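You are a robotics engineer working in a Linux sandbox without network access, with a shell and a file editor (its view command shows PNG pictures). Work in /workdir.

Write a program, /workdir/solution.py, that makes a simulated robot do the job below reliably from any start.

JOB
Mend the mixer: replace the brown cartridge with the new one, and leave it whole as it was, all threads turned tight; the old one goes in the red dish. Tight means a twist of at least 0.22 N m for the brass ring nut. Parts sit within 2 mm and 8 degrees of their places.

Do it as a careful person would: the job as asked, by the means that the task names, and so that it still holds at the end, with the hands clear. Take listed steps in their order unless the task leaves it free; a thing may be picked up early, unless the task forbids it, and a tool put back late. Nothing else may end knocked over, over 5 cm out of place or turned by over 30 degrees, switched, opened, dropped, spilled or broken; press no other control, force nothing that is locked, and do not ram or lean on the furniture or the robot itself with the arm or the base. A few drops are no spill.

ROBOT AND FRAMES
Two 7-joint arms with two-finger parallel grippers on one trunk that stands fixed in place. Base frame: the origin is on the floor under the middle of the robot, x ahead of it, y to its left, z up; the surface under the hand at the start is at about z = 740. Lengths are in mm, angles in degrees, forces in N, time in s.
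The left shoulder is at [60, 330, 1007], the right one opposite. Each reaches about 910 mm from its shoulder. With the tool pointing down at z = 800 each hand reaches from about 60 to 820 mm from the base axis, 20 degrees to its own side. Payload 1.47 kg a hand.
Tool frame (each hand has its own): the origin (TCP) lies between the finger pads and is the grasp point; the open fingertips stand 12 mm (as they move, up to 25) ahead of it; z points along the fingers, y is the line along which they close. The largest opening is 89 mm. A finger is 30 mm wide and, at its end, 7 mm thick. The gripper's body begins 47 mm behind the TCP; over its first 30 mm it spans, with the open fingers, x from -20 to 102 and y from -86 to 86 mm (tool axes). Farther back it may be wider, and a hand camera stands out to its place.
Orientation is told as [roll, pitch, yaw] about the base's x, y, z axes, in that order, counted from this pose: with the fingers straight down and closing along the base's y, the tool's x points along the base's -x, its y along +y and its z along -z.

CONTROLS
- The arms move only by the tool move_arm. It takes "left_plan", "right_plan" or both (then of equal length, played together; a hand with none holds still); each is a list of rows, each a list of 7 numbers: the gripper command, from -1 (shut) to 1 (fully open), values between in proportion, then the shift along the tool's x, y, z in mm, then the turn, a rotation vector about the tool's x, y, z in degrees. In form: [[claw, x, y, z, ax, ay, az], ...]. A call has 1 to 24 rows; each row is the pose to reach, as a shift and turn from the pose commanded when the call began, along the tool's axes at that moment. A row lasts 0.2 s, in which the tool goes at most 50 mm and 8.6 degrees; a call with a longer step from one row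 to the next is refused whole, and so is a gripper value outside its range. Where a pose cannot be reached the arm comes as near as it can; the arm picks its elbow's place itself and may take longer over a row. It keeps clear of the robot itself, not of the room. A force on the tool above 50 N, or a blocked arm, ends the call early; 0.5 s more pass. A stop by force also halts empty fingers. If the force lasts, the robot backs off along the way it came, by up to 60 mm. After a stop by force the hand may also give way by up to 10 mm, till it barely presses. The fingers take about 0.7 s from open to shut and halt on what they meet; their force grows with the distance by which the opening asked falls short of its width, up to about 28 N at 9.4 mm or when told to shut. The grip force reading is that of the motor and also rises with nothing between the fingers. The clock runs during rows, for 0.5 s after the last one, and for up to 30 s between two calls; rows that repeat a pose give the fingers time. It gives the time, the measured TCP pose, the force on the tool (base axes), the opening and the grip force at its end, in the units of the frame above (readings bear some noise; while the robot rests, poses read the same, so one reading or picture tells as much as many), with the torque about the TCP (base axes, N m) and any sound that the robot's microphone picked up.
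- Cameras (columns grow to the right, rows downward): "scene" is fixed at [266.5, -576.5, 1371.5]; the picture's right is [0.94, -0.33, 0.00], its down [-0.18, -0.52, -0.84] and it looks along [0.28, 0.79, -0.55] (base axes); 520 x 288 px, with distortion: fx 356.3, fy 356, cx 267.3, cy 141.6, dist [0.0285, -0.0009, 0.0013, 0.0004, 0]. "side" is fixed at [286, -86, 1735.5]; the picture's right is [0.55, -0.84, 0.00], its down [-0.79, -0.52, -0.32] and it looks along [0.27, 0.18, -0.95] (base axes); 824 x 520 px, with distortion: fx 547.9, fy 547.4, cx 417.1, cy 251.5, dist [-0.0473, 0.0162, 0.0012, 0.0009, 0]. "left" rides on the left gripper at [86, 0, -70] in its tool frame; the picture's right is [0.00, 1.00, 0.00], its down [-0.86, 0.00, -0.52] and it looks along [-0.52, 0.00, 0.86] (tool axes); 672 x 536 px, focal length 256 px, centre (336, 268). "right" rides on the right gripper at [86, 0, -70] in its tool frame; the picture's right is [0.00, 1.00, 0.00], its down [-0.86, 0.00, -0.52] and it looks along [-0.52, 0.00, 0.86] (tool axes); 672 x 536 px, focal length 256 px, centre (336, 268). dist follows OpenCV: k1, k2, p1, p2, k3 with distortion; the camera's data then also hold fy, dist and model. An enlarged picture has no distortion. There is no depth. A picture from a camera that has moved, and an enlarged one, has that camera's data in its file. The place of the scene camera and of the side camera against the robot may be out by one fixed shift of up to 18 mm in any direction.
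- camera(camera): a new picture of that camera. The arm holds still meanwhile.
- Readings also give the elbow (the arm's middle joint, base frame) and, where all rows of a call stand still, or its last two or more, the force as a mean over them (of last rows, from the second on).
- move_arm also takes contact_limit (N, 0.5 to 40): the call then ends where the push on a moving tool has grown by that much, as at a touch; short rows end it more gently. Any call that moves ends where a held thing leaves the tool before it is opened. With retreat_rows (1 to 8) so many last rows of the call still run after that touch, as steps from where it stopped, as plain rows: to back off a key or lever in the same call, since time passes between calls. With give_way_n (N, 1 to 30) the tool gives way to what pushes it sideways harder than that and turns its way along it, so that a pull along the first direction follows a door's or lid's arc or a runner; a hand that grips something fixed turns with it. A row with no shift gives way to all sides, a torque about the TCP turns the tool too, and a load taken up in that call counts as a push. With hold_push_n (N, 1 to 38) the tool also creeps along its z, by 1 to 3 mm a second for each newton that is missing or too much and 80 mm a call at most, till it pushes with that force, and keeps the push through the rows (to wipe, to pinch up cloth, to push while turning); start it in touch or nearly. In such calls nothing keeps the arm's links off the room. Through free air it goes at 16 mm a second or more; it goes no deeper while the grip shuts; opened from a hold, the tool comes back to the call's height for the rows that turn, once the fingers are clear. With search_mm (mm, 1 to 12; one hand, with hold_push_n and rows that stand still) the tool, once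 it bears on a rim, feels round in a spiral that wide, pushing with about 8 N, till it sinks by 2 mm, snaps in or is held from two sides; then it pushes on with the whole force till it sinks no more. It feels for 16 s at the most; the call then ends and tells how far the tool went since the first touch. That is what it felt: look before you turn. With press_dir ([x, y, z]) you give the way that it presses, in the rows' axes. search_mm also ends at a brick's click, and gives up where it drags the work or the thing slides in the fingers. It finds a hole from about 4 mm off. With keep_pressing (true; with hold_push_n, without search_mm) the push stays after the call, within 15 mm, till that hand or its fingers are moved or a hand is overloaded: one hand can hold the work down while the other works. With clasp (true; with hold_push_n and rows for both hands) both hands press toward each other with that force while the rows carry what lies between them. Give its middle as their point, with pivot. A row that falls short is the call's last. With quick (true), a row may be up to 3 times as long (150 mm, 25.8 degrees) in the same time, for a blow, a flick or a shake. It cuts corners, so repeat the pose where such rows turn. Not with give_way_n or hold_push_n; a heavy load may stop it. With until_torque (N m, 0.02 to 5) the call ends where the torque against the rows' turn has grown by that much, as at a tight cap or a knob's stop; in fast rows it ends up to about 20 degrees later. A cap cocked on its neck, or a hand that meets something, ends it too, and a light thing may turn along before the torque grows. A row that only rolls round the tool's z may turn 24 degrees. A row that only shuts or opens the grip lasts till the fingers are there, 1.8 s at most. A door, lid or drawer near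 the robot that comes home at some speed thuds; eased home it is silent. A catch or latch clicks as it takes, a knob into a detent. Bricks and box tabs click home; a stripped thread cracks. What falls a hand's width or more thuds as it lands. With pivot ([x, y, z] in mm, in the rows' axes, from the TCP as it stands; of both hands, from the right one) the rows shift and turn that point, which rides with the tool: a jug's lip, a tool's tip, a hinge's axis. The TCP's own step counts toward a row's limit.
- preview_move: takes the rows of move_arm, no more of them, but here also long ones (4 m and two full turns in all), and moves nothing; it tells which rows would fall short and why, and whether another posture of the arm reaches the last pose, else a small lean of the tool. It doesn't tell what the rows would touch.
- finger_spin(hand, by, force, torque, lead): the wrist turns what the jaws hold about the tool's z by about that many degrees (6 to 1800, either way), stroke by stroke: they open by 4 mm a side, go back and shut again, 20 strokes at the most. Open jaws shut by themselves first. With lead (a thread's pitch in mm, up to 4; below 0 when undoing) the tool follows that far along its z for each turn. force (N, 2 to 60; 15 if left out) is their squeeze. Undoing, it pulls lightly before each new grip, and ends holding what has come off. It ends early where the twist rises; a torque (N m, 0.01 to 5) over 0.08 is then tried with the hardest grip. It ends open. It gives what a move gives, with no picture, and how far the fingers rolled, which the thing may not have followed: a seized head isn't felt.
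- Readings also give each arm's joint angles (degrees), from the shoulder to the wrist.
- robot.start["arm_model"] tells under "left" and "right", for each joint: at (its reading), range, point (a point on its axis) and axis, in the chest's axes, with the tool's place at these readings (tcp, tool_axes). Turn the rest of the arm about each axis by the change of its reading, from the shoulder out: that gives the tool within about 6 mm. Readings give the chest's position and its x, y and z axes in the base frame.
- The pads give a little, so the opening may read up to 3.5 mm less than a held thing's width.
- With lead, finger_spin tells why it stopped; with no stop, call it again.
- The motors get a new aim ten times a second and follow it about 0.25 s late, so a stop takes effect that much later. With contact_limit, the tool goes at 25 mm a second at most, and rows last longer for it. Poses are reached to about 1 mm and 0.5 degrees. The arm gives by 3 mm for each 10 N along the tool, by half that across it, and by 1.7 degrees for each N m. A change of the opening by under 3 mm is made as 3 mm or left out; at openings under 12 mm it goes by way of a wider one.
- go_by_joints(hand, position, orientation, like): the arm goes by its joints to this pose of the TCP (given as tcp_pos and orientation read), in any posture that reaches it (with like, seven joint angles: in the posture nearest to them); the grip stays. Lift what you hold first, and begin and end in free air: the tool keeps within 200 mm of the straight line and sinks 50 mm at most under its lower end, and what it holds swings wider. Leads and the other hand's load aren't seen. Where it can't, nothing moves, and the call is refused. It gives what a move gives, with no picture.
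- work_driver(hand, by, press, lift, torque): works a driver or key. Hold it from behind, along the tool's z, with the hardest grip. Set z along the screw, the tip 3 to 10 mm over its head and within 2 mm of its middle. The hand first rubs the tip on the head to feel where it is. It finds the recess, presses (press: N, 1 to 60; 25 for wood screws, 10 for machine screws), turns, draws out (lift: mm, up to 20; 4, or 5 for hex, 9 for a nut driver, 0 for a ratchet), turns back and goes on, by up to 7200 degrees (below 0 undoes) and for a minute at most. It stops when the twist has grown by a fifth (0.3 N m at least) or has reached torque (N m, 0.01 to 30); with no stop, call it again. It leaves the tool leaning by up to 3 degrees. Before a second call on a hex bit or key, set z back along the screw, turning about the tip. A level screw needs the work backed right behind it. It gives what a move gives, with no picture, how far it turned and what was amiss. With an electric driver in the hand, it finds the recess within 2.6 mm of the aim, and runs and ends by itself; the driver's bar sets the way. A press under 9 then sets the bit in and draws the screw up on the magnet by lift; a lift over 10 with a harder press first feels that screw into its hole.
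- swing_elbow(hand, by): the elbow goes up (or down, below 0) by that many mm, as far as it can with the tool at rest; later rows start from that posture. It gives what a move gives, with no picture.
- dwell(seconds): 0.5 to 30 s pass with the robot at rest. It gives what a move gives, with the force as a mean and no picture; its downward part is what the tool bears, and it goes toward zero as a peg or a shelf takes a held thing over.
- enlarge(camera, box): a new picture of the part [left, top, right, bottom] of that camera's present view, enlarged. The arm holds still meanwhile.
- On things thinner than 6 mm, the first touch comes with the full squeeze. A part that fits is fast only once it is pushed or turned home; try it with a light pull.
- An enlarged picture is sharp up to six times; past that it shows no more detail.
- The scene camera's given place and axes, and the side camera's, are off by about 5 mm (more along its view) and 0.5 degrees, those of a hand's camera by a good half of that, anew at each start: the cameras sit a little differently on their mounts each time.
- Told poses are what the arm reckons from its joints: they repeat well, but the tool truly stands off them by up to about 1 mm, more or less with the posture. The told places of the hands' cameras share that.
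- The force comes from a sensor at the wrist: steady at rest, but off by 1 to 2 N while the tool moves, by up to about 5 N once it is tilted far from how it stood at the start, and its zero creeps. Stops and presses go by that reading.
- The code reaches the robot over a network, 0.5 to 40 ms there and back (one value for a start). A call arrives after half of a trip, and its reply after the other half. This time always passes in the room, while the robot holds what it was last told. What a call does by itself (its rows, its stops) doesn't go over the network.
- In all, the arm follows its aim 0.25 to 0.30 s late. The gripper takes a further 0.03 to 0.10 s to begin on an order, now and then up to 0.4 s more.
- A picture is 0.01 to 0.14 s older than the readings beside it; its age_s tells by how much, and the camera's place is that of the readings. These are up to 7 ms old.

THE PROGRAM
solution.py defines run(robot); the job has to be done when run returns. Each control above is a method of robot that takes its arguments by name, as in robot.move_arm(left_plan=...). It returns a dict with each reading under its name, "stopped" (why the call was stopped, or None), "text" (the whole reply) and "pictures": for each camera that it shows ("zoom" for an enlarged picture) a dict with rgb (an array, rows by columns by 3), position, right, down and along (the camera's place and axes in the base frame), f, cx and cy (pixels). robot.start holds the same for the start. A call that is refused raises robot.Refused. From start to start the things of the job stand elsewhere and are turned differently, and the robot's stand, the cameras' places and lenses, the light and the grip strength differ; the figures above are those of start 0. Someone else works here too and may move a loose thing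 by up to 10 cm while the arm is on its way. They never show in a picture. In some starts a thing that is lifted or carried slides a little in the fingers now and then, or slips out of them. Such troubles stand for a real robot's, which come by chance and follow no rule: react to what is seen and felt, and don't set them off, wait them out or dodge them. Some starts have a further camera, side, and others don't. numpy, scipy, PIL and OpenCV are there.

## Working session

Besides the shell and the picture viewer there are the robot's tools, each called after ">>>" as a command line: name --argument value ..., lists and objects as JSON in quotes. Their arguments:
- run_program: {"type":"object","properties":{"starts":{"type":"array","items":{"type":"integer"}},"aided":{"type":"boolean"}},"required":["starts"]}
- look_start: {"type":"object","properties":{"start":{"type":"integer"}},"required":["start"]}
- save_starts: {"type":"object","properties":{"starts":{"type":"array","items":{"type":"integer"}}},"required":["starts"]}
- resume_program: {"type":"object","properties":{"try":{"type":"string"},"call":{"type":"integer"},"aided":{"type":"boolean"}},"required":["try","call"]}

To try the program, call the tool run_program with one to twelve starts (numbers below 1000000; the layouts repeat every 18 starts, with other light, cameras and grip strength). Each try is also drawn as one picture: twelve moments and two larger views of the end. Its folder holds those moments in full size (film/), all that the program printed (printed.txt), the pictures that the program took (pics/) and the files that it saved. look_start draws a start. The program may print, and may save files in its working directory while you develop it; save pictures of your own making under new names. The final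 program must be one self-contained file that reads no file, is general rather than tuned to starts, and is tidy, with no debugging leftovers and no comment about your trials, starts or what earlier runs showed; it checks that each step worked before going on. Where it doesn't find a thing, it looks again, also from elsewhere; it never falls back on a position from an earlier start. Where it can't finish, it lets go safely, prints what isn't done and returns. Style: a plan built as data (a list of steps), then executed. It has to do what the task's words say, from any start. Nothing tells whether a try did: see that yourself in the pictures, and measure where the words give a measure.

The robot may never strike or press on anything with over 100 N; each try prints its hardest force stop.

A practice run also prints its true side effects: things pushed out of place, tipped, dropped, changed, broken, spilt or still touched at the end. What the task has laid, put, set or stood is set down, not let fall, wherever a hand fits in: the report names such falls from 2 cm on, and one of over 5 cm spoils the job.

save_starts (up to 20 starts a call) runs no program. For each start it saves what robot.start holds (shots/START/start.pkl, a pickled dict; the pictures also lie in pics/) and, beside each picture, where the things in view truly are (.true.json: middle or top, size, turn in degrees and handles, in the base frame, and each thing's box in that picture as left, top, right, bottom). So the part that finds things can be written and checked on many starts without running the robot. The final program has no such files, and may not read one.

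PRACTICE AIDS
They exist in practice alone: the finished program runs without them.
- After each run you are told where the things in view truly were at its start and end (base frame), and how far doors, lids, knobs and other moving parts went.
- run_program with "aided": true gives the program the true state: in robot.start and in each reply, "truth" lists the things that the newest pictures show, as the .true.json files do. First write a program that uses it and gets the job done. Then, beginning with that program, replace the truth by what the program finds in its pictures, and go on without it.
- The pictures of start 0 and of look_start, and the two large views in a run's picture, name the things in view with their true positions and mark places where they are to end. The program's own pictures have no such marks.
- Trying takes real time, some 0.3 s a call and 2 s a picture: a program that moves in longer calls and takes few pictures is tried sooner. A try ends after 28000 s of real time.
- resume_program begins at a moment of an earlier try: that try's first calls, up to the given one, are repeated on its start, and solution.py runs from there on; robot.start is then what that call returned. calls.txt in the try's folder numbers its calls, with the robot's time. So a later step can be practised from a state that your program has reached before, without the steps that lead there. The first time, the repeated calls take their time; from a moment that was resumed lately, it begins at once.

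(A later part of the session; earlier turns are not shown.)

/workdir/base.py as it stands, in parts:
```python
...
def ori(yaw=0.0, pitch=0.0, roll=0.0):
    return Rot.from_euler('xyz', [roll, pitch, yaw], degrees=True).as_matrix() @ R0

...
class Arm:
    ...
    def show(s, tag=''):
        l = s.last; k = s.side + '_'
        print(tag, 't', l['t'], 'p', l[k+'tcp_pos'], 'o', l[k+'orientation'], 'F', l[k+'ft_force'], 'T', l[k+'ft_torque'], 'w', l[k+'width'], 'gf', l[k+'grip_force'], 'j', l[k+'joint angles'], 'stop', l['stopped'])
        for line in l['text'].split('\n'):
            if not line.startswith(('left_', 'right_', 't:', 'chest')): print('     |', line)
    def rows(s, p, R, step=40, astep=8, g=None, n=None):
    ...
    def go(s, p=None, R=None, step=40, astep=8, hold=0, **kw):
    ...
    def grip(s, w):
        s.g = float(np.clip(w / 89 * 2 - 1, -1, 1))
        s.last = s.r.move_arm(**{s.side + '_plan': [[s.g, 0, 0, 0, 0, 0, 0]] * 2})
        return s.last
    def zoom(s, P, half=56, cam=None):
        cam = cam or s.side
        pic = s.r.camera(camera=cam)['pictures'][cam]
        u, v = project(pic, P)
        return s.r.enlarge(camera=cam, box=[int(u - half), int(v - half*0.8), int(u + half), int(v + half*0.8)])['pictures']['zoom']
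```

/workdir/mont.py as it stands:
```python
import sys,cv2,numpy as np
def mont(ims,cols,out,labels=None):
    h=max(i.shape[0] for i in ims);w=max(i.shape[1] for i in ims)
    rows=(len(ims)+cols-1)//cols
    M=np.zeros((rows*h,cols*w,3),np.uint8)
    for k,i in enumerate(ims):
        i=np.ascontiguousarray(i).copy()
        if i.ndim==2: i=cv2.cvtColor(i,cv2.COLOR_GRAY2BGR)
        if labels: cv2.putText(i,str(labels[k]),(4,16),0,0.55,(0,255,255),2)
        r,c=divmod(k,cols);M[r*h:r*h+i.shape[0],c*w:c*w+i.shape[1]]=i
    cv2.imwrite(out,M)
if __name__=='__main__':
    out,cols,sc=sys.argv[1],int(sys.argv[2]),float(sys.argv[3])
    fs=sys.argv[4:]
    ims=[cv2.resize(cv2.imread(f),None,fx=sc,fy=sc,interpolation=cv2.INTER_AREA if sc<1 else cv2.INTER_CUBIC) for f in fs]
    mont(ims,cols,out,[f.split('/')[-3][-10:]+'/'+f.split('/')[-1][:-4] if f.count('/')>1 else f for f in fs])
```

```bash
cd /workdir; grep -v 'joints allow' runs/004_start0/printed.txt | sed 's/ j \[[^]]*\]//' | cut -c1-170 | head -40; P=runs/004_start0/pics; ls $P | grep png | tr '\n' ' '; python3 mont.py v/a.png 2 1 $P/*zoom.png $(ls $P/*left.png | sed -n '2p;$p')
```

```text
 t 7.6 p [577.1, 90.4, 905.9] o [0.0, 0.0, 0.0] F [0.0, 0.0, 0.0] T [0.0, 0.0, 0.01] w 64.8 gf 0.1 stop None
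grip t 9.3 p [577.0, 90.1, 905.6] o [-0.1, 0.0, 0.0] F [0.3, 0.1, 0.2] T [-0.01, 0.03, 0.0] w 44.8 gf 28.3 stop None
z908 t 10.1 p [577.0, 90.1, 905.6] o [-0.1, 0.0, 0.0] F [1.5, -0.7, -4.2] T [-0.01, -0.01, 0.0] w 44.8 gf 28.0 stop None
z910 t 10.8 p [577.1, 90.1, 909.5] o [0.0, 0.0, 0.0] F [0.0, 0.0, -1.2] T [0.0, -0.02, 0.0] w 44.8 gf 27.7 stop None
     | heard: pop
z912 t 11.6 p [576.9, 90.1, 911.7] o [-0.1, -0.1, 0.0] F [0.0, -0.2, -1.3] T [0.02, -0.01, 0.0] w 44.8 gf 28.0 stop None
z914 t 12.3 p [577.1, 90.2, 913.7] o [-0.1, -0.1, 0.0] F [0.0, -0.2, -1.1] T [0.03, 0.0, -0.01] w 44.8 gf 27.8 stop None
z916 t 13.1 p [576.9, 90.3, 915.6] o [-0.1, -0.1, 0.0] F [0.0, -0.1, -1.2] T [0.01, -0.01, -0.01] w 44.8 gf 28.0 stop None
z918 t 13.9 p [577.3, 90.2, 917.6] o [-0.1, -0.1, 0.0] F [-0.2, 0.1, -1.3] T [-0.01, -0.04, 0.0] w 44.8 gf 27.6 stop None
z921 t 14.6 p [576.8, 90.3, 920.5] o [0.0, 0.0, 0.0] F [0.0, -0.1, -1.1] T [0.01, -0.02, -0.01] w 44.8 gf 27.9 stop None
z925 t 15.4 p [577.5, 90.0, 925.1] o [-0.1, 0.0, 0.0] F [-0.2, -0.2, -1.0] T [0.03, -0.05, -0.01] w 44.8 gf 27.8 stop None
z930 t 16.2 p [577.4, 90.0, 930.3] o [-0.1, -0.1, 0.0] F [-0.4, -0.1, -1.0] T [0.01, -0.08, 0.0] w 44.8 gf 27.7 stop None
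z940 t 16.9 p [577.0, 90.5, 940.0] o [0.0, 0.0, 0.0] F [-0.2, -0.1, -1.1] T [0.01, -0.04, 0.0] w 44.8 gf 26.9 stop None
     T new cartridge [554.0, -15.0, 787.0] [35.0, 37.0, 76.0] -21.0 0 [749.0, 825.0]
     T chrome dome cover [577.0, 90.0, 867.0] [47.0, 47.0, 20.0] -90.0 0 [857.0, 877.0]
     T chrome mixer lever [546.0, 90.0, 925.0] [45.0, 108.0, 26.0] -90.0 0 [912.0, 938.0]
     T mixer tap body [553.0, 90.0, 803.0] [120.0, 168.0, 108.0] -90.0 0 [749.0, 857.0]
put t 24.3 p [607.2, 279.0, 776.4] o [0.0, 0.0, 0.0] F [0.1, -0.2, 0.2] T [0.05, 0.02, 0.0] w 44.8 gf 28.1 stop stopped in row 9 (left hand): the force on the tool change
     | stopped in row 9 (left hand): the force on the tool changed by as much as was asked; the commanded pose now lies on the row's line, as far along as the tool got
     T new cartridge [554.0, -15.0, 787.0] [35.0, 37.0, 76.0] -21.0 0 [749.0, 825.0]
     T chrome dome cover [577.0, 90.0, 867.0] [47.0, 47.0, 20.0] -90.0 0 [857.0, 877.0]
     T chrome mixer lever [576.0, 278.0, 762.0] [45.0, 108.0, 26.0] -90.0 0 [749.0, 775.0]
     T mixer tap body [553.0, 90.0, 803.0] [120.0, 168.0, 108.0] -90.0 0 [749.0, 857.0]
     T new cartridge [554.0, -15.0, 787.0] [35.0, 37.0, 76.0] -21.0 0 [749.0, 825.0]
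     T chrome dome cover [577.0, 90.0, 867.0] [47.0, 47.0, 20.0] -90.0 0 [857.0, 877.0]
     T chrome mixer lever [576.0, 278.0, 762.0] [45.0, 108.0, 26.0] -90.0 0 [749.0, 775.0]
     T mixer tap body [553.0, 90.0, 803.0] [120.0, 168.0, 108.0] -90.0 0 [749.0, 857.0]
 t 31.4 p [576.9, 90.9, 886.7] o [0.0, 0.0, 0.0] F [-0.1, 0.1, 0.1] T [-0.02, -0.02, 0.0] w 65.1 gf 0.1 stop None
grip t 32.8 p [576.7, 90.0, 887.3] o [-0.1, 0.0, 0.0] F [-0.5, -2.6, 0.1] T [0.01, -0.01, 0.02] w 47.2 gf 27.6 stop None
z888 t 33.7 p [577.0, 90.8, 888.3] o [-0.2, 0.0, -0.1] F [-1.7, -1.7, 3.9] T [0.03, -0.01, -0.01] w 47.2 gf 28.0 stop None
     | heard: pop
z889 t 34.5 p [577.0, 90.8, 888.5] o [-0.2, 0.0, 0.0] F [-0.8, -2.1, 0.4] T [0.0, -0.01, 0.0] w 47.2 gf 27.8 stop None
z890 t 35.2 p [576.9, 90.7, 889.9] o [-0.1, 0.0, 0.0] F [-0.1, -1.5, -0.5] T [0.04, 0.02, -0.01] w 47.2 gf 28.5 stop None
z892 t 36.0 p [577.1, 91.1, 892.1] o [-0.1, 0.0, 0.0] F [0.0, -0.2, -0.4] T [0.04, 0.01, 0.0] w 47.2 gf 27.8 stop None
z894 t 36.8 p [576.9, 91.0, 894.2] o [-0.1, 0.0, 0.0] F [0.1, -0.1, -0.4] T [0.02, 0.01, 0.0] w 47.2 gf 27.7 stop None
z897 t 37.5 p [576.9, 90.9, 897.3] o [-0.1, 0.0, 0.0] F [0.0, -0.2, -0.4] T [0.04, 0.0, -0.01] w 47.2 gf 27.4 stop None
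     T new cartridge [554.0, -15.0, 787.0] [35.0, 37.0, 76.0] -21.0 0 [749.0, 825.0]
     T brass ring nut [577.0, 90.0, 860.0] [39.0, 39.0, 23.0] -90.0 0 [849.0, 872.0]
     T chrome dome cover [577.0, 90.0, 877.0] [47.0, 47.0, 20.0] -90.0 0 [867.0, 887.0]
     T chrome mixer lever [576.0, 279.0, 762.0] [45.0, 108.0, 26.0] -90.0 0 [749.0, 775.0]
000_left.png 000_right.png 000_scene.png 000_side.png 007_left.png 020_left.png 026_left.png 030_left.png 031_zoom.png 032_left.png 035_left.png 036_zoom.png 046_left.png 
```

View /workdir/v/a.png

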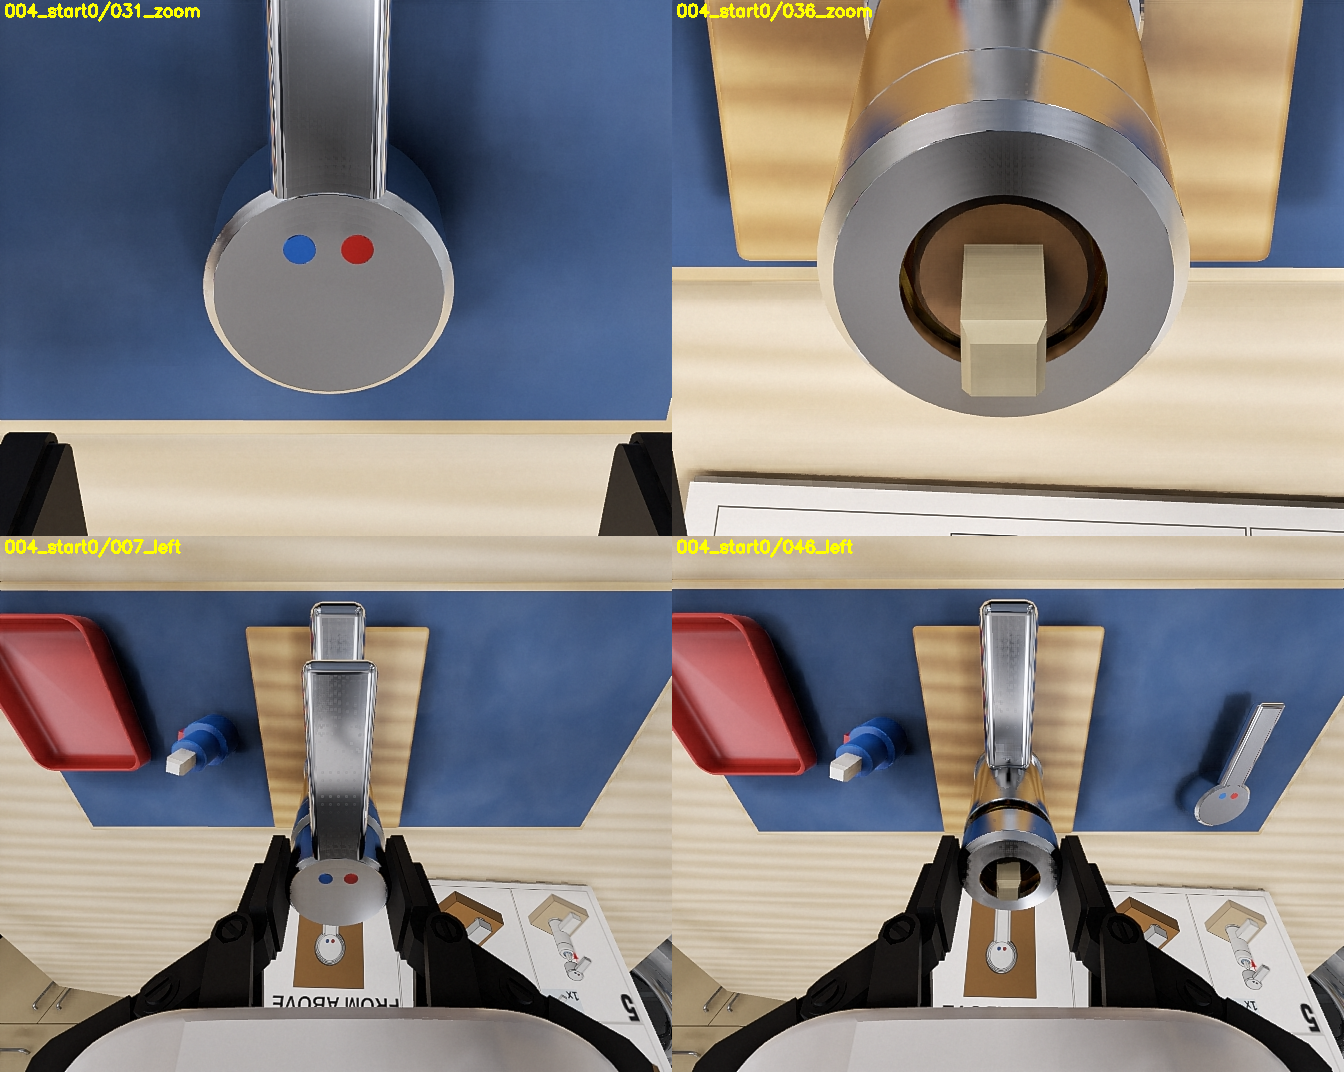

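```bash
cd /workdir; cat >> base.py <<'E'

def tr(rep):
    for t in rep.get('truth', []):
        if 'centre' in t and any(k in t['name'] for k in ('cartridge','dome','lever','nut')): print('     T', t['name'], t['centre'], t['yaw'], t['tilt'], t['foot_top_z'])
E
sed -i "s/if not line.startswith(('left_', 'right_', 't:', 'chest'))/if not line.startswith(('left_', 'right_', 't:', 'chest', 'left joints', 'right joints'))/; s/'j', l\[k+'joint angles'\], 'stop', l\['stopped'\]/'j7', l[k+'joint angles'][6]/" base.py
cat base.py > solution.py; cat >> solution.py <<'E'

def run(robot):
    L = Arm(robot, 'left'); R = Arm(robot, 'right')
    X, Y = 577, 90
    L.R = ori(0)
    L.go([X, Y, 950], ori(0))
    L.go([X-80, Y+110, 950])
    L.go([X-80, Y+110, 790])
    L.go([X-80, Y+110, 770], step=2, contact_limit=3); L.show('put')
    L.grip(65)
    L.go([X-80, Y+110, 850])
    L.zoom([X-80, Y+110, 765], 60)
    L.go([X-80, Y+110, 950])
    L.go([X, Y, 940])
    L.zoom([X, Y, 872], 70)
    L.grip(55)
    L.go([X, Y, 884], step=20); L.show()
    L.grip(0); L.show('grip')
    for k in range(6):
        L.last = robot.finger_spin(hand='left', by=-180, force=40, lead=-1.5); L.show('spin'); tr(robot.camera(camera='left'))
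        print(L.last['stopped'], {k: v for k, v in L.last.items() if not k.startswith(('left_', 'right_', 'text', 'truth', 'chest'))})
        if L.last['left_grip_force'] > 5: break
E
```

```text
(no output)
```

>>> resume_program --try "004_start0" --call 40 --aided true

```text
start 0: the program ran to its end; ended at 184 s after 27 calls; force stops 0; side effects: none; picture: runs/005_start0/film.png
truly, at the start (base frame, mm): new cartridge middle [554.0, -15.0, 787.0], turned -21.0 degrees; chrome dome cover middle [577.0, 90.0, 867.0], turned -90.0 degrees; chrome mixer lever middle [546.0, 90.0, 891.0], turned -90.0 degrees; red dish top [525.0, -122.0, 753.0], turned -90.0 degrees; mixer tap body middle [553.0, 90.0, 803.0], turned -90.0 degrees; blue work board middle [555.0, 90.0, 744.0], turned -90.0 degrees; red dish middle [525.0, -122.0, 760.0], turned -90.0 degrees
truly, at the end (base frame, mm): new cartridge middle [554.0, -15.0, 787.0], turned -21.0 degrees; brass ring nut middle [577.0, 90.0, 865.0], turned -90.0 degrees; chrome dome cover middle [497.0, 200.0, 759.0], turned -90.0 degrees; chrome mixer lever middle [576.0, 279.0, 762.0], turned -90.0 degrees; brown cartridge middle [576.0, 90.0, 857.0], turned -90.0 degrees; red dish top [525.0, -122.0, 753.0], turned -90.0 degrees; mixer tap body middle [553.0, 90.0, 803.0], turned -90.0 degrees; blue work board middle [555.0, 90.0, 744.0], turned -90.0 degrees; red dish middle [525.0, -122.0, 760.0], turned -90.0 degrees; mixer tap leaflet middle [837.0, 205.0, 873.0], turned -93.0 degrees; yellow duster middle [570.0, -657.0, 979.0], its own corners [[563.0, -557.0, 892.0], [556.0, -751.0, 898.0], [587.0, -746.0, 898.0], [572.0, -557.0, 905.0]], 8% lying open
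819.0, 895.0]
None {'stopped': None, 't': 88.1, 'fingers rolled': -180.0, 'strokes': 3, 'pictures': {}}
spin t 111.6 p [576.7, 89.9, 886.4] o [-0.8, 0.2, 179.3] F [0.0, -0.1, 0.3] T [0.02, 0.01, 0.01] w 57.7 gf 0.0 j7 23.9
     | fingers rolled: -180.0
     | strokes: 3
     T new cartridge [554.0, -15.0, 787.0] -21.0 0 [749.0, 825.0]
     T brass ring nut [577.0, 90.0, 863.0] 89.0 0 [851.0, 874.0]
     T chrome dome cover [497.0, 200.0, 759.0] -90.0 0 [749.0, 769.0]
     T chrome mixer lever [576.0, 279.0, 762.0] -90.0 0 [749.0, 775.0]
     T brown cartridge [576.0, 90.0, 857.0] -90.0 0 [819.0, 895.0]
None {'stopped': None, 't': 111.6, 'fingers rolled': -180.0, 'strokes': 3, 'pictures': {}}
spin t 135.6 p [577.3, 89.7, 887.4] o [-1.3, 0.3, 179.7] F [-0.3, -0.2, 0.1] T [0.03, -0.05, -0.01] w 57.7 gf 0.0 j7 25.5
     | fingers rolled: -180.0
     | strokes: 3
     T new cartridge [554.0, -15.0, 787.0] -21.0 0 [749.0, 825.0]
     T brass ring nut [577.0, 90.0, 863.0] -90.0 0 [852.0, 875.0]
     T chrome dome cover [497.0, 200.0, 759.0] -90.0 0 [749.0, 769.0]
     T chrome mixer lever [576.0, 279.0, 762.0] -90.0 0 [749.0, 775.0]
     T brown cartridge [576.0, 90.0, 857.0] -90.0 0 [819.0, 895.0]
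None {'stopped': None, 't': 135.6, 'fingers rolled': -180.0, 'strokes': 3, 'pictures': {}}
spin t 159.5 p [577.5, 89.5, 888.1] o [-1.9, 0.2, 179.8] F [-0.3, -0.2, 0.1] T [0.03, -0.05, 0.0] w 57.7 gf 0.0 j7 26.6
     | fingers rolled: -180.0
     | strokes: 3
     T new cartridge [554.0, -15.0, 787.0] -21.0 0 [749.0, 825.0]
     T brass ring nut [577.0, 90.0, 864.0] 90.0 0 [853.0, 876.0]
     T chrome dome cover [497.0, 200.0, 759.0] -90.0 0 [749.0, 769.0]
     T chrome mixer lever [576.0, 279.0, 762.0] -90.0 0 [749.0, 775.0]
     T brown cartridge [576.0, 90.0, 857.0] -90.0 0 [819.0, 895.0]
None {'stopped': None, 't': 159.5, 'fingers rolled': -180.0, 'strokes': 3, 'pictures': {}}
spin t 184.0 p [577.5, 89.1, 888.7] o [-2.5, 0.0, 179.9] F [-0.4, -0.4, -0.1] T [0.06, -0.06, 0.0] w 57.7 gf 0.1 j7 27.6
     | fingers rolled: -180.0
     | strokes: 3
     T new cartridge [554.0, -15.0, 787.0] -21.0 0 [749.0, 825.0]
     T brass ring nut [577.0, 90.0, 865.0] -90.0 0 [853.0, 876.0]
     T chrome dome cover [497.0, 200.0, 759.0] -90.0 0 [749.0, 769.0]
     T chrome mixer lever [576.0, 279.0, 762.0] -90.0 0 [749.0, 775.0]
     T brown cartridge [576.0, 90.0, 857.0] -90.0 0 [819.0, 895.0]
None {'stopped': None, 't': 184.0, 'fingers rolled': -180.0, 'strokes': 3, 'pictures': {}}
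```

```bash
cd /workdir; cat runs/005_start0/printed.txt | cut -c1-170 | grep -v 'T [nc][eh]\|T brown' | head -20; P=runs/005_start0/pics; ls $P | grep png | tr '\n' ' '; python3 mont.py v/a.png 2 1 $(ls $P/*zoom.png | tail -2) $(ls $P/*left.png | tail -n 2)
```

```text
put t 43.4 p [496.8, 200.0, 779.3] o [-0.1, 0.0, 0.0] F [-0.5, -0.4, 0.3] T [0.09, -0.04, 0.01] w 47.2 gf 28.0 j7 -160.2
     | stopped in row 7 (left hand): the force on the tool changed by as much as was asked; the commanded pose now lies on the row's line, as far along as the tool got
 t 52.1 p [577.0, 90.5, 883.3] o [-0.1, 0.0, 0.0] F [-0.1, -0.2, 0.0] T [0.03, -0.01, 0.0] w 54.2 gf 0.1 j7 -150.7
grip t 53.5 p [576.8, 90.0, 883.5] o [-0.1, 0.0, 0.0] F [-0.4, 0.0, 0.4] T [0.01, -0.05, -0.04] w 38.1 gf 28.0 j7 -150.7
spin t 64.4 p [578.0, 90.1, 884.3] o [-0.1, 0.0, 180.0] F [0.0, -0.3, -0.1] T [0.06, 0.0, 0.0] w 57.7 gf 0.2 j7 21.5
     | fingers rolled: -180.0
     | strokes: 2
     T brass ring nut [577.0, 90.0, 861.0] 90.0 0 [850.0, 873.0]
None {'stopped': None, 't': 64.4, 'fingers rolled': -180.0, 'strokes': 2, 'pictures': {}}
spin t 88.1 p [577.3, 89.8, 885.4] o [-0.4, 0.1, 179.8] F [-0.3, -0.4, -0.3] T [0.06, -0.04, 0.0] w 57.7 gf 0.1 j7 22.9
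     | fingers rolled: -180.0
     | strokes: 3
     T brass ring nut [577.0, 90.0, 862.0] -90.0 0 [850.0, 873.0]
None {'stopped': None, 't': 88.1, 'fingers rolled': -180.0, 'strokes': 3, 'pictures': {}}
spin t 111.6 p [576.7, 89.9, 886.4] o [-0.8, 0.2, 179.3] F [0.0, -0.1, 0.3] T [0.02, 0.01, 0.01] w 57.7 gf 0.0 j7 23.9
     | fingers rolled: -180.0
     | strokes: 3
     T brass ring nut [577.0, 90.0, 863.0] 89.0 0 [851.0, 874.0]
None {'stopped': None, 't': 111.6, 'fingers rolled': -180.0, 'strokes': 3, 'pictures': {}}
spin t 135.6 p [577.3, 89.7, 887.4] o [-1.3, 0.3, 179.7] F [-0.3, -0.2, 0.1] T [0.03, -0.05, -0.01] w 57.7 gf 0.0 j7 25.5
047_left.png 056_left.png 057_zoom.png 060_left.png 061_zoom.png 068_left.png 071_left.png 074_left.png 077_left.png 080_left.png 083_left.png 
```

View /workdir/v/a.png

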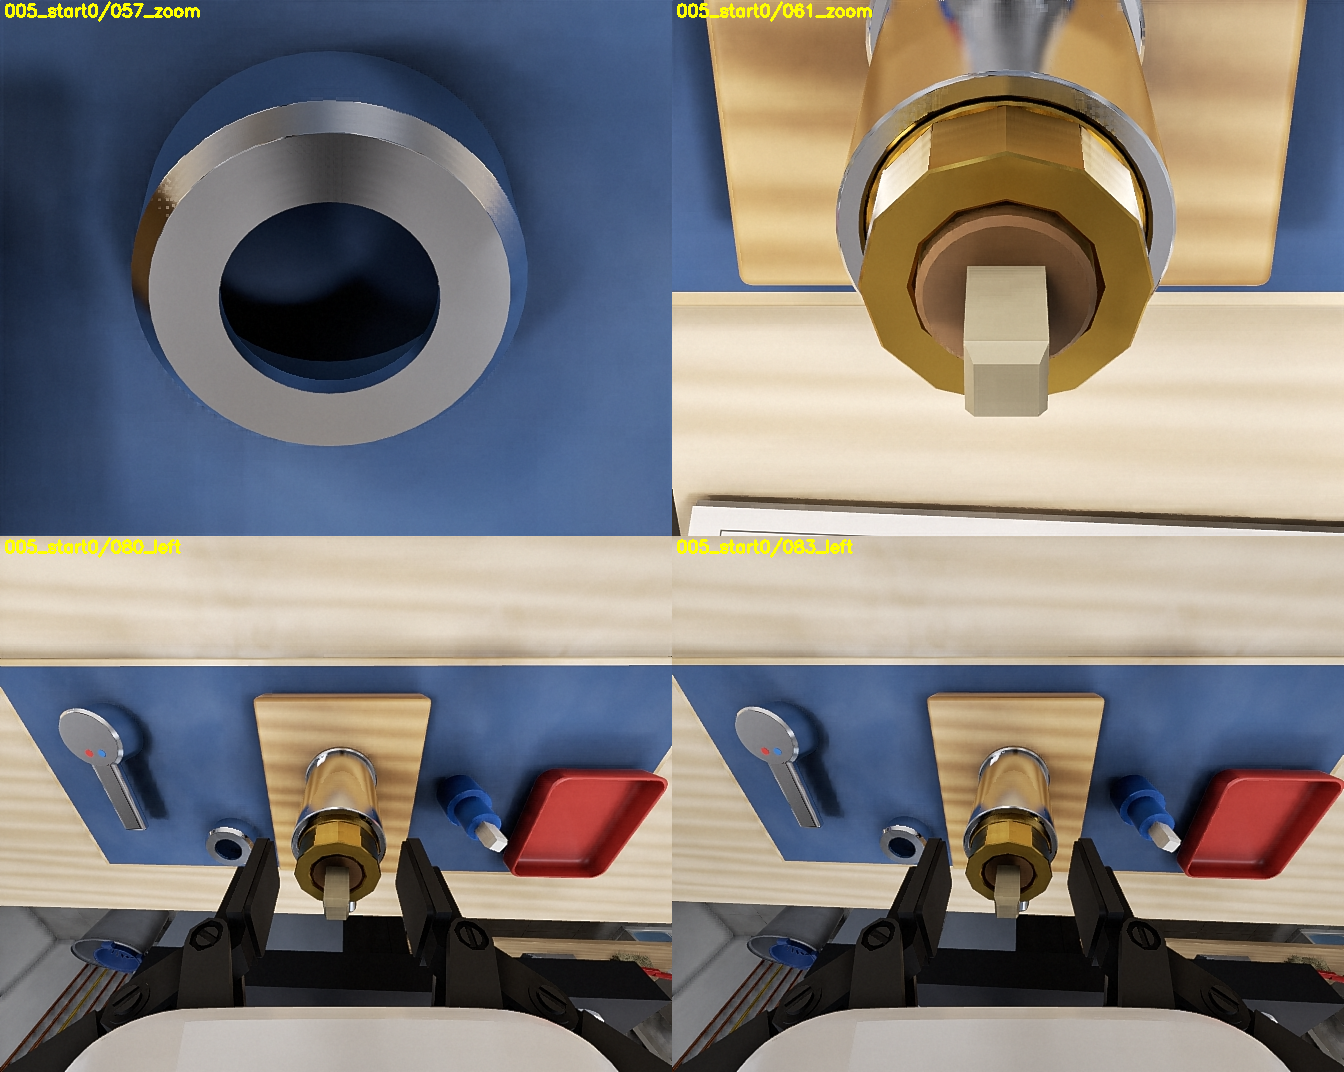

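```bash
cd /workdir; sed -n '48,60p' runs/005_start0/calls.txt
cat base.py > solution.py; cat >> solution.py <<'E'

def run(robot):
    L = Arm(robot, 'left'); R = Arm(robot, 'right')
    X, Y = 577, 90
    L.g = 0.25
    L.go([X, Y, 884], ori(15)); L.show()
    z = 884
    for k in range(14):
        L.grip(0); L.show('grip')
        if k == 0:
            for a in (16, 17, 18, 19, 20, 22, 25):
                L.go([X, Y, z], ori(a)); L.show('brk')
        L.go([X, Y, z+0.375], ori(105), astep=15)
        L.go([X, Y, z+0.75], ori(195), astep=15); L.show('turn')
        z += 0.75
        L.go([X, Y, z+2.5]); L.show('pull %d' % k)
        if abs(L.last['left_ft_force'][2]) < 1.5: break
        L.go([X, Y, z])
        L.grip(50)
        L.go([X, Y, z], ori(105), astep=23)
        L.go([X, Y, z], ori(15), astep=23)
    tr(robot.camera(camera='left'))
    L.go([X, Y, z+8]); L.show()
    L.go([X, Y, z+16]); L.show()
    L.go([X, Y, 960]); L.show()
    tr(robot.camera(camera='left'))
    L.zoom([X, Y, 940], 70)
    L.go([X, Y, 960], ori(105), astep=23)
    L.go([X, Y, 960], ori(0), astep=23)
    L.go([X+50, Y+105, 960])
    L.go([X+50, Y+105, 800])
    L.go([X+50, Y+105, 770], step=2, contact_limit=3); L.show('put')
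    L.grip(55)
    L.go([X+50, Y+105, 850])
    L.zoom([X+50, Y+105, 765], 60)
    L.go([X+50, Y+105, 950])
    L.go([X, Y, 940])
    L.zoom([X, Y, 865], 70)
    L.grip(45)
    L.go([X, Y, 885])
    L.grip(0); L.show('grip')
    for z in (886, 887, 888, 890, 893, 897, 902, 910, 920, 930):
        L.go([X, Y, z]); L.show('z%d' % z)
    tr(robot.camera(camera='left'))
    L.go([X, Y, 960])
    L.zoom([X, Y, 850], 50)
    L.zoom([X, Y, 925], 90)
E
```

```text
48 45.6 s enlarge
49 46.8 s move_arm
50 48.9 s move_arm
51 48.9 s camera
52 49.0 s enlarge
53 51.0 s move_arm
54 52.1 s move_arm
55 53.5 s move_arm
56 64.4 s finger_spin
57 64.4 s camera
58 88.1 s finger_spin
59 88.1 s camera
60 111.6 s finger_spin
```

>>> resume_program --try "005_start0" --call 54 --aided true

```text
start 0: the program ran to its end; ended at 145 s after 91 calls; force stops 0; side effects: mixer old cartridge is still touched; picture: runs/006_start0/film.png
truly, at the start (base frame, mm): new cartridge middle [554.0, -15.0, 787.0], turned -21.0 degrees; chrome dome cover middle [577.0, 90.0, 867.0], turned -90.0 degrees; chrome mixer lever middle [546.0, 90.0, 891.0], turned -90.0 degrees; red dish top [525.0, -122.0, 753.0], turned -90.0 degrees; mixer tap body middle [553.0, 90.0, 803.0], turned -90.0 degrees; blue work board middle [555.0, 90.0, 744.0], turned -90.0 degrees; red dish middle [525.0, -122.0, 760.0], turned -90.0 degrees
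truly, at the end (base frame, mm): new cartridge middle [554.0, -15.0, 787.0], turned -21.0 degrees; brass ring nut middle [628.0, 194.0, 760.0], turned 76.0 degrees; chrome dome cover middle [497.0, 199.0, 759.0], turned -90.0 degrees; chrome mixer lever middle [576.0, 278.0, 762.0], turned -90.0 degrees; brown cartridge middle [576.0, 90.0, 932.0], turned -90.0 degrees; red dish top [525.0, -122.0, 753.0], turned -90.0 degrees; mixer tap body middle [553.0, 90.0, 803.0], turned -90.0 degrees; blue work board middle [555.0, 90.0, 744.0], turned -90.0 degrees; red dish middle [525.0, -122.0, 760.0], turned -90.0 degrees; mixer tap leaflet middle [837.0, 205.0, 873.0], turned -93.0 degrees; yellow duster middle [570.0, -657.0, 979.0], its own corners [[563.0, -557.0, 892.0], [556.0, -751.0, 898.0], [587.0, -746.0, 898.0], [572.0, -557.0, 905.0]], 8% lying open
165.1] F [-0.2, -0.2, -0.5] T [0.04, -0.03, -0.01] w 39.5 gf 27.6 j7 34.9
 t 120.0 p [577.4, 88.8, 960.1] o [0.0, -0.3, -165.1] F [-0.4, -0.1, -0.7] T [0.02, -0.06, 0.0] w 39.5 gf 28.2 j7 35.8
     T new cartridge [554.0, -15.0, 787.0] -21.0 0 [749.0, 825.0]
     T brass ring nut [577.0, 89.0, 936.0] -90.0 0 [924.0, 947.0]
     T chrome dome cover [497.0, 199.0, 759.0] -90.0 0 [749.0, 769.0]
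     T chrome mixer lever [576.0, 278.0, 762.0] -90.0 0 [749.0, 775.0]
     T brown cartridge [576.0, 89.0, 857.0] -90.0 0 [819.0, 895.0]
put t 128.5 p [627.3, 194.8, 784.5] o [0.1, -0.2, 0.0] F [0.0, -0.2, 0.0] T [0.02, -0.02, 0.0] w 39.5 gf 27.7 j7 -164.4
     | stopped in row 11 (left hand): the force on the tool changed by as much as was asked; the commanded pose now lies on the row's line, as far along as the tool got
grip t 136.7 p [577.0, 89.7, 885.4] o [0.2, -0.1, 0.0] F [-0.3, -0.3, -0.1] T [0.04, -0.02, 0.0] w 24.1 gf 28.0 j7 -151.7
z886 t 137.4 p [576.9, 89.7, 886.0] o [0.2, -0.1, 0.0] F [-0.1, -0.3, -0.2] T [0.05, -0.01, 0.0] w 24.1 gf 27.7 j7 -151.7
z887 t 138.2 p [577.3, 89.5, 887.1] o [0.1, -0.2, 0.0] F [-0.1, -0.1, -0.5] T [0.02, -0.01, 0.0] w 24.1 gf 27.6 j7 -151.7
z888 t 138.9 p [577.0, 89.6, 887.8] o [0.1, -0.2, 0.0] F [-0.1, -0.4, -0.9] T [0.07, -0.01, 0.0] w 24.1 gf 28.1 j7 -151.7
z890 t 139.7 p [577.3, 89.6, 890.0] o [0.1, -0.2, 0.0] F [-0.1, 0.0, -0.9] T [0.0, -0.01, 0.0] w 24.1 gf 27.8 j7 -151.7
z893 t 140.5 p [577.1, 89.7, 892.9] o [0.2, -0.2, 0.0] F [-0.4, -0.2, -0.7] T [0.04, -0.06, 0.0] w 24.1 gf 27.5 j7 -151.7
z897 t 141.2 p [577.1, 89.7, 897.0] o [0.2, -0.1, 0.0] F [-0.3, 0.0, -0.6] T [0.0, -0.03, 0.0] w 24.1 gf 27.8 j7 -151.8
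z902 t 142.0 p [577.3, 89.6, 902.2] o [0.1, -0.2, 0.0] F [-0.5, -0.4, -0.7] T [0.06, -0.06, 0.0] w 24.1 gf 28.3 j7 -151.8
z910 t 142.8 p [576.9, 90.0, 910.5] o [0.1, -0.2, 0.0] F [-0.1, -0.3, -0.5] T [0.05, -0.01, 0.0] w 24.1 gf 27.6 j7 -151.9
z920 t 143.5 p [576.7, 90.0, 919.5] o [0.2, -0.1, 0.0] F [-0.2, 0.1, -0.8] T [0.0, -0.03, 0.01] w 24.1 gf 27.6 j7 -152.0
z930 t 144.3 p [577.1, 90.1, 930.4] o [0.1, -0.1, 0.0] F [-0.4, -0.3, -0.7] T [0.05, -0.05, 0.01] w 24.1 gf 27.3 j7 -152.1
     T new cartridge [554.0, -15.0, 787.0] -21.0 0 [749.0, 825.0]
     T brass ring nut [628.0, 194.0, 760.0] 76.0 0 [749.0, 772.0]
     T chrome dome cover [497.0, 199.0, 759.0] -90.0 0 [749.0, 769.0]
     T chrome mixer lever [576.0, 278.0, 762.0] -90.0 0 [749.0, 775.0]
     T brown cartridge [576.0, 90.0, 902.0] -90.0 0 [864.0, 940.0]
```

```bash
cd /workdir; D=$(ls -d runs/* | tail -1); cat $D/printed.txt | cut -c1-150 | grep -v 'T [nc][eh]' ; P=$D/pics; python3 mont.py v/a.png 3 0.9 $(ls $P/*zoom.png | tail -5) $(ls $P/*left.png | tail -n 1)
```

```text
 t 53.1 p [577.5, 89.7, 884.5] o [-0.1, 0.0, 15.2] F [-0.1, -0.4, -0.1] T [0.07, -0.01, 0.0] w 54.2 gf 0.0 j7 -136.1
grip t 54.2 p [577.6, 90.2, 884.8] o [0.0, 0.1, 15.3] F [-0.1, 2.4, 0.4] T [0.01, -0.01, 0.02] w 39.5 gf 28.3 j7 -136.0
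brk t 55.0 p [577.6, 90.2, 884.9] o [0.0, 0.1, 16.0] F [0.5, 2.2, 0.2] T [0.0, 0.01, -0.08] w 39.5 gf 28.1 j7 -135.4
brk t 55.8 p [577.6, 90.2, 884.9] o [0.0, 0.0, 17.0] F [0.4, 2.3, 0.3] T [0.03, -0.01, -0.06] w 39.5 gf 28.4 j7 -134.4
brk t 56.5 p [577.5, 90.2, 884.9] o [0.0, 0.0, 17.9] F [0.5, 2.3, 0.2] T [0.05, 0.02, -0.06] w 39.5 gf 28.6 j7 -133.5
brk t 57.3 p [577.5, 90.2, 884.9] o [0.0, 0.0, 18.9] F [0.3, 2.2, 0.3] T [0.06, -0.01, -0.06] w 39.5 gf 27.5 j7 -132.6
brk t 58.1 p [577.5, 90.2, 884.9] o [0.0, 0.0, 19.8] F [0.5, 2.3, 0.1] T [0.06, 0.01, -0.05] w 39.5 gf 28.2 j7 -131.7
brk t 58.8 p [577.5, 90.2, 884.9] o [0.0, 0.0, 22.0] F [0.3, 2.4, 0.2] T [0.03, -0.01, -0.04] w 39.5 gf 28.0 j7 -129.6
brk t 59.6 p [577.5, 90.2, 884.9] o [0.0, 0.0, 25.0] F [0.3, 2.1, 0.3] T [0.03, -0.04, -0.03] w 39.5 gf 28.1 j7 -126.7
turn t 63.1 p [577.3, 89.9, 885.7] o [0.0, -0.1, -164.9] F [0.4, 2.7, 0.0] T [-0.05, 0.01, -0.04] w 39.5 gf 28.0 j7 35.1
pull 0 t 63.9 p [577.3, 89.9, 885.7] o [0.0, -0.1, -164.9] F [2.1, 1.9, -3.1] T [-0.03, -0.01, -0.02] w 39.5 gf 27.6 j7 35.1
grip t 70.2 p [576.9, 89.8, 885.4] o [0.0, -0.1, 15.1] F [-0.3, -0.3, 0.1] T [0.04, -0.01, -0.01] w 39.5 gf 27.7 j7 -135.9
turn t 74.0 p [577.5, 90.0, 886.1] o [0.0, 0.0, -165.1] F [0.3, 2.4, 0.1] T [-0.01, 0.0, 0.02] w 39.5 gf 28.0 j7 35.1
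pull 1 t 74.7 p [577.5, 90.0, 886.1] o [0.0, 0.0, -164.9] F [1.8, 1.7, -3.0] T [0.0, -0.07, 0.0] w 39.5 gf 27.9 j7 35.3
grip t 81.3 p [577.0, 90.0, 886.2] o [0.2, -0.2, 15.0] F [0.0, 0.3, 0.0] T [0.03, -0.04, 0.03] w 39.5 gf 27.5 j7 -135.8
turn t 85.1 p [577.5, 90.0, 886.9] o [0.0, 0.0, -164.8] F [0.4, 2.3, -0.1] T [0.02, 0.01, -0.03] w 39.5 gf 27.5 j7 35.6
pull 2 t 85.9 p [577.4, 89.9, 887.0] o [0.0, 0.0, -164.8] F [2.4, 1.7, -3.2] T [-0.02, -0.02, -0.01] w 39.5 gf 27.7 j7 35.6
grip t 91.7 p [577.0, 89.8, 886.9] o [0.1, 0.0, 14.9] F [0.0, -0.2, 0.0] T [0.27, 0.02, -0.02] w 39.5 gf 27.7 j7 -136.6
turn t 95.4 p [577.5, 89.8, 887.7] o [0.1, 0.0, -164.8] F [0.1, 2.4, 0.1] T [0.02, -0.05, 0.0] w 39.5 gf 27.5 j7 34.9
pull 3 t 96.2 p [577.5, 89.8, 887.8] o [0.1, 0.0, -164.8] F [1.7, 1.6, -3.3] T [0.01, -0.12, 0.03] w 39.5 gf 27.8 j7 34.9
grip t 102.0 p [577.2, 89.8, 887.7] o [0.2, -0.1, 15.0] F [0.2, 1.8, -0.1] T [0.07, -0.06, -0.02] w 39.5 gf 27.4 j7 -136.4
turn t 105.8 p [577.4, 89.9, 888.6] o [0.1, 0.0, -164.9] F [0.1, 2.3, 0.1] T [0.0, -0.02, -0.03] w 39.5 gf 27.9 j7 34.7
pull 4 t 106.5 p [577.4, 89.9, 888.6] o [0.1, 0.0, -164.9] F [1.9, 1.7, -3.1] T [-0.03, -0.08, 0.02] w 39.5 gf 28.0 j7 34.8
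grip t 112.9 p [576.9, 89.8, 888.5] o [0.1, -0.3, 14.8] F [-0.2, -0.2, 0.3] T [0.04, -0.01, -0.01] w 39.5 gf 28.0 j7 -136.6
turn t 116.6 p [577.7, 89.4, 889.2] o [0.0, -0.2, -164.8] F [0.1, 1.4, 0.1] T [0.07, -0.06, 0.0] w 39.5 gf 27.7 j7 34.8
pull 5 t 117.5 p [577.2, 89.1, 891.4] o [0.1, -0.2, -165.1] F [-0.4, 0.0, -0.9] T [0.0, -0.05, 0.0] w 39.5 gf 27.5 j7 34.6
     T brass ring nut [577.0, 89.0, 867.0] -90.0 0 [856.0, 879.0]
     T brown cartridge [576.0, 89.0, 857.0] -90.0 0 [819.0, 895.0]
 t 118.3 p [577.0, 89.1, 896.5] o [0.1, -0.2, -165.1] F [-0.1, -0.4, -0.7] T [0.08, 0.0, -0.01] w 39.5 gf 28.6 j7 34.7
 t 119.1 p [577.2, 89.2, 905.1] o [0.1, -0.2, -165.1] F [-0.2, -0.2, -0.5] T [0.04, -0.03, -0.01] w 39.5 gf 27.6 j7 34.9
 t 120.0 p [577.4, 88.8, 960.1] o [0.0, -0.3, -165.1] F [-0.4, -0.1, -0.7] T [0.02, -0.06, 0.0] w 39.5 gf 28.2 j7 35.8
     T brass ring nut [577.0, 89.0, 936.0] -90.0 0 [924.0, 947.0]
     T brown cartridge [576.0, 89.0, 857.0] -90.0 0 [819.0, 895.0]
put t 128.5 p [627.3, 194.8, 784.5] o [0.1, -0.2, 0.0] F [0.0, -0.2, 0.0] T [0.02, -0.02, 0.0] w 39.5 gf 27.7 j7 -164.4
     | stopped in row 11 (left hand): the force on the tool changed by as much as was asked; the commanded pose now lies on the row's line, as far alo
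grip t 136.7 p [577.0, 89.7, 885.4] o [0.2, -0.1, 0.0] F [-0.3, -0.3, -0.1] T [0.04, -0.02, 0.0] w 24.1 gf 28.0 j7 -151.7
z886 t 137.4 p [576.9, 89.7, 886.0] o [0.2, -0.1, 0.0] F [-0.1, -0.3, -0.2] T [0.05, -0.01, 0.0] w 24.1 gf 27.7 j7 -151.7
z887 t 138.2 p [577.3, 89.5, 887.1] o [0.1, -0.2, 0.0] F [-0.1, -0.1, -0.5] T [0.02, -0.01, 0.0] w 24.1 gf 27.6 j7 -151.7
z888 t 138.9 p [577.0, 89.6, 887.8] o [0.1, -0.2, 0.0] F [-0.1, -0.4, -0.9] T [0.07, -0.01, 0.0] w 24.1 gf 28.1 j7 -151.7
z890 t 139.7 p [577.3, 89.6, 890.0] o [0.1, -0.2, 0.0] F [-0.1, 0.0, -0.9] T [0.0, -0.01, 0.0] w 24.1 gf 27.8 j7 -151.7
z893 t 140.5 p [577.1, 89.7, 892.9] o [0.2, -0.2, 0.0] F [-0.4, -0.2, -0.7] T [0.04, -0.06, 0.0] w 24.1 gf 27.5 j7 -151.7
z897 t 141.2 p [577.1, 89.7, 897.0] o [0.2, -0.1, 0.0] F [-0.3, 0.0, -0.6] T [0.0, -0.03, 0.0] w 24.1 gf 27.8 j7 -151.8
z902 t 142.0 p [577.3, 89.6, 902.2] o [0.1, -0.2, 0.0] F [-0.5, -0.4, -0.7] T [0.06, -0.06, 0.0] w 24.1 gf 28.3 j7 -151.8
z910 t 142.8 p [576.9, 90.0, 910.5] o [0.1, -0.2, 0.0] F [-0.1, -0.3, -0.5] T [0.05, -0.01, 0.0] w 24.1 gf 27.6 j7 -151.9
z920 t 143.5 p [576.7, 90.0, 919.5] o [0.2, -0.1, 0.0] F [-0.2, 0.1, -0.8] T [0.0, -0.03, 0.01] w 24.1 gf 27.6 j7 -152.0
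z930 t 144.3 p [577.1, 90.1, 930.4] o [0.1, -0.1, 0.0] F [-0.4, -0.3, -0.7] T [0.05, -0.05, 0.01] w 24.1 gf 27.3 j7 -152.1
     T brass ring nut [628.0, 194.0, 760.0] 76.0 0 [749.0, 772.0]
     T brown cartridge [576.0, 90.0, 902.0] -90.0 0 [864.0, 940.0]
```

View /workdir/v/a.png

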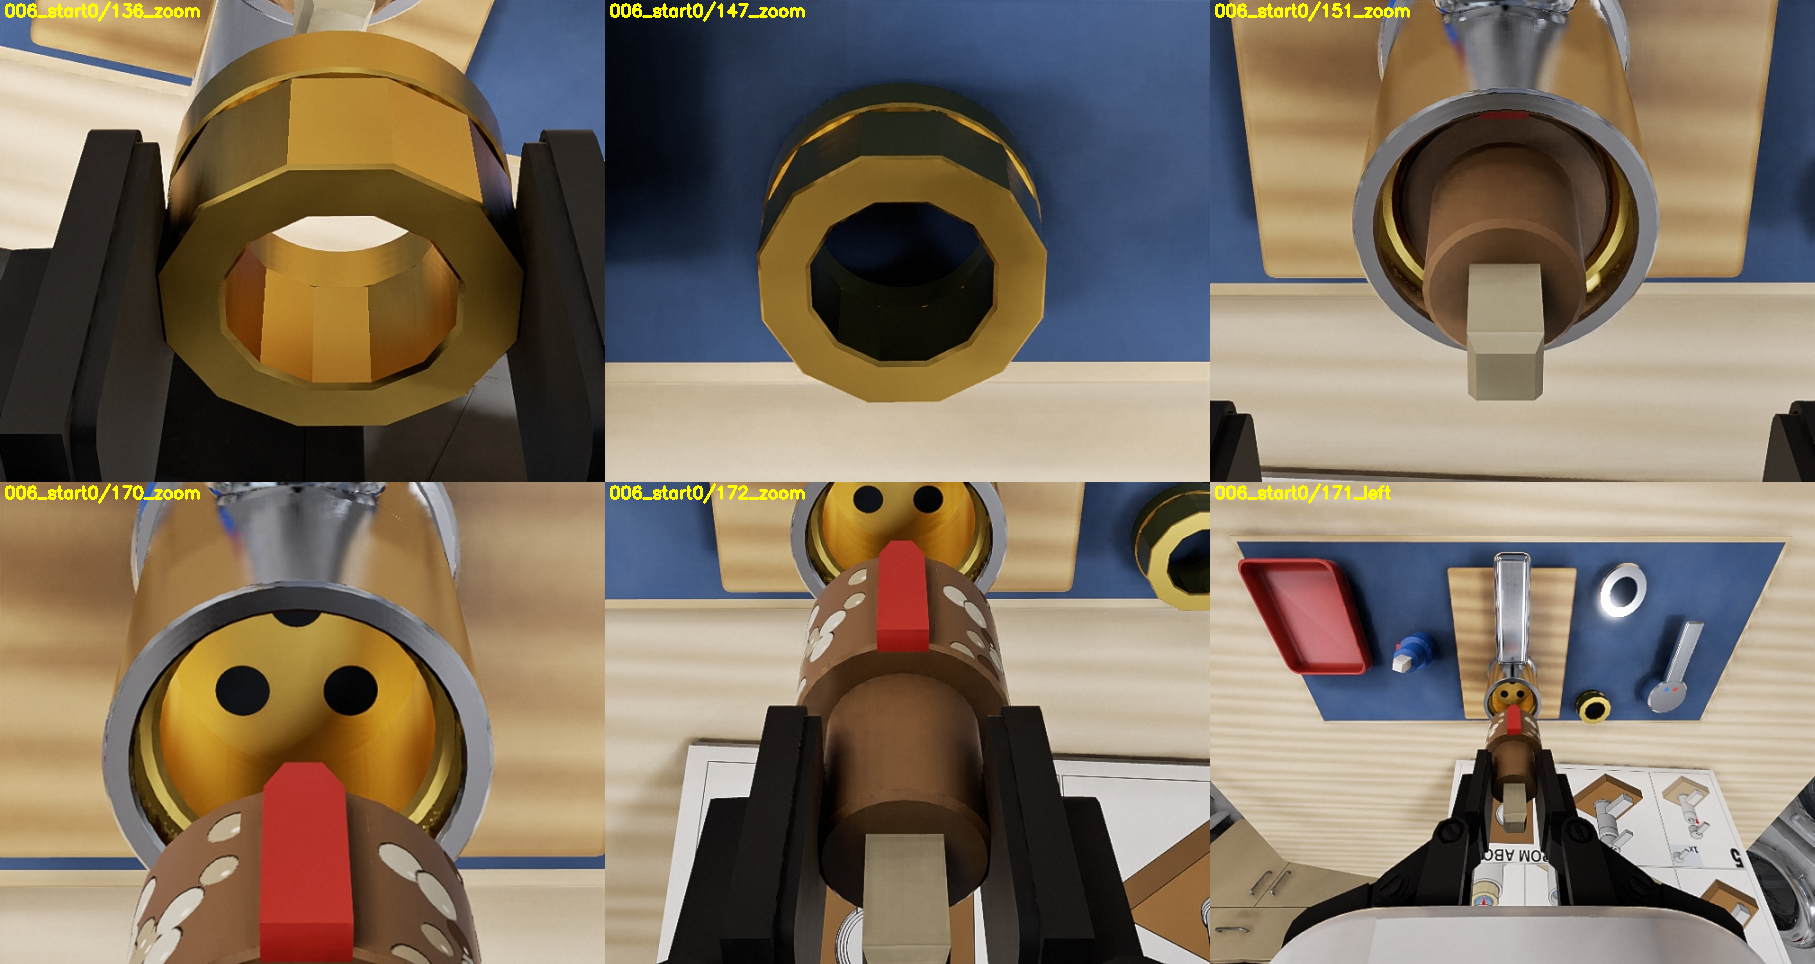

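```bash
cd /workdir; tail -2 runs/006_start0/calls.txt
cat base.py > solution.py; cat >> solution.py <<'E'

def run(robot):
    L = Arm(robot, 'left'); R = Arm(robot, 'right')
    X, Y = 577, 90
    L.go([525, -122, 960], ori(0))
    L.go([525, -122, 828])
    L.go([525, -122, 810], step=2, contact_limit=3); L.show('put')
    L.grip(50)
    L.go([525, -122, 900])
    L.zoom([525, -122, 790], 90)
    L.go([554, -15, 900], ori(69))
    L.go([554, -15, 815])
    L.grip(0); L.show('grip')
    L.go([554, -15, 945])
    L.go([X, Y, 945], ori(0))
    tr(robot.camera(camera='left'))
    L.zoom([X, Y, 915], 100)
    for z in (925, 920, 915, 910, 900, 890, 886, 885, 884, 883, 882, 881):
        L.go([X, Y, z]); L.show('z%d' % z)
    tr(robot.camera(camera='left'))
    L.go([X, Y, 885])
    for a in (3, 6, 9, 0, -3, -6, -9, 0):
        L.go([X, Y, 885], ori(a)); L.show('a%d' % a)
    for d in (1, 2, 3, 0):
        L.go([X, Y+d, 885], ori(a)); L.show('d%d' % d)
    L.grip(50)
    tr(robot.camera(camera='left'))
    L.go([X, Y, 950])
    L.go([X+50, Y+105, 950], ori(15))
    L.go([X+50, Y+105, 784])
    L.grip(0); L.show('grip')
    L.go([X+50, Y+105, 950])
    L.go([X, Y, 950], ori(120), astep=8)
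    L.go([X, Y, 950], ori(210), astep=20)
    L.go([X, Y, 950], ori(300), astep=20)
    tr(robot.camera(camera='left'))
    for z in (925, 915, 910, 900, 893, 891, 890, 889, 888, 887):
        L.go([X, Y, z]); L.show('z%d' % z)
    tr(robot.camera(camera='left'))
E
```

```text
144 145.1 s camera
145 145.1 s enlarge
```

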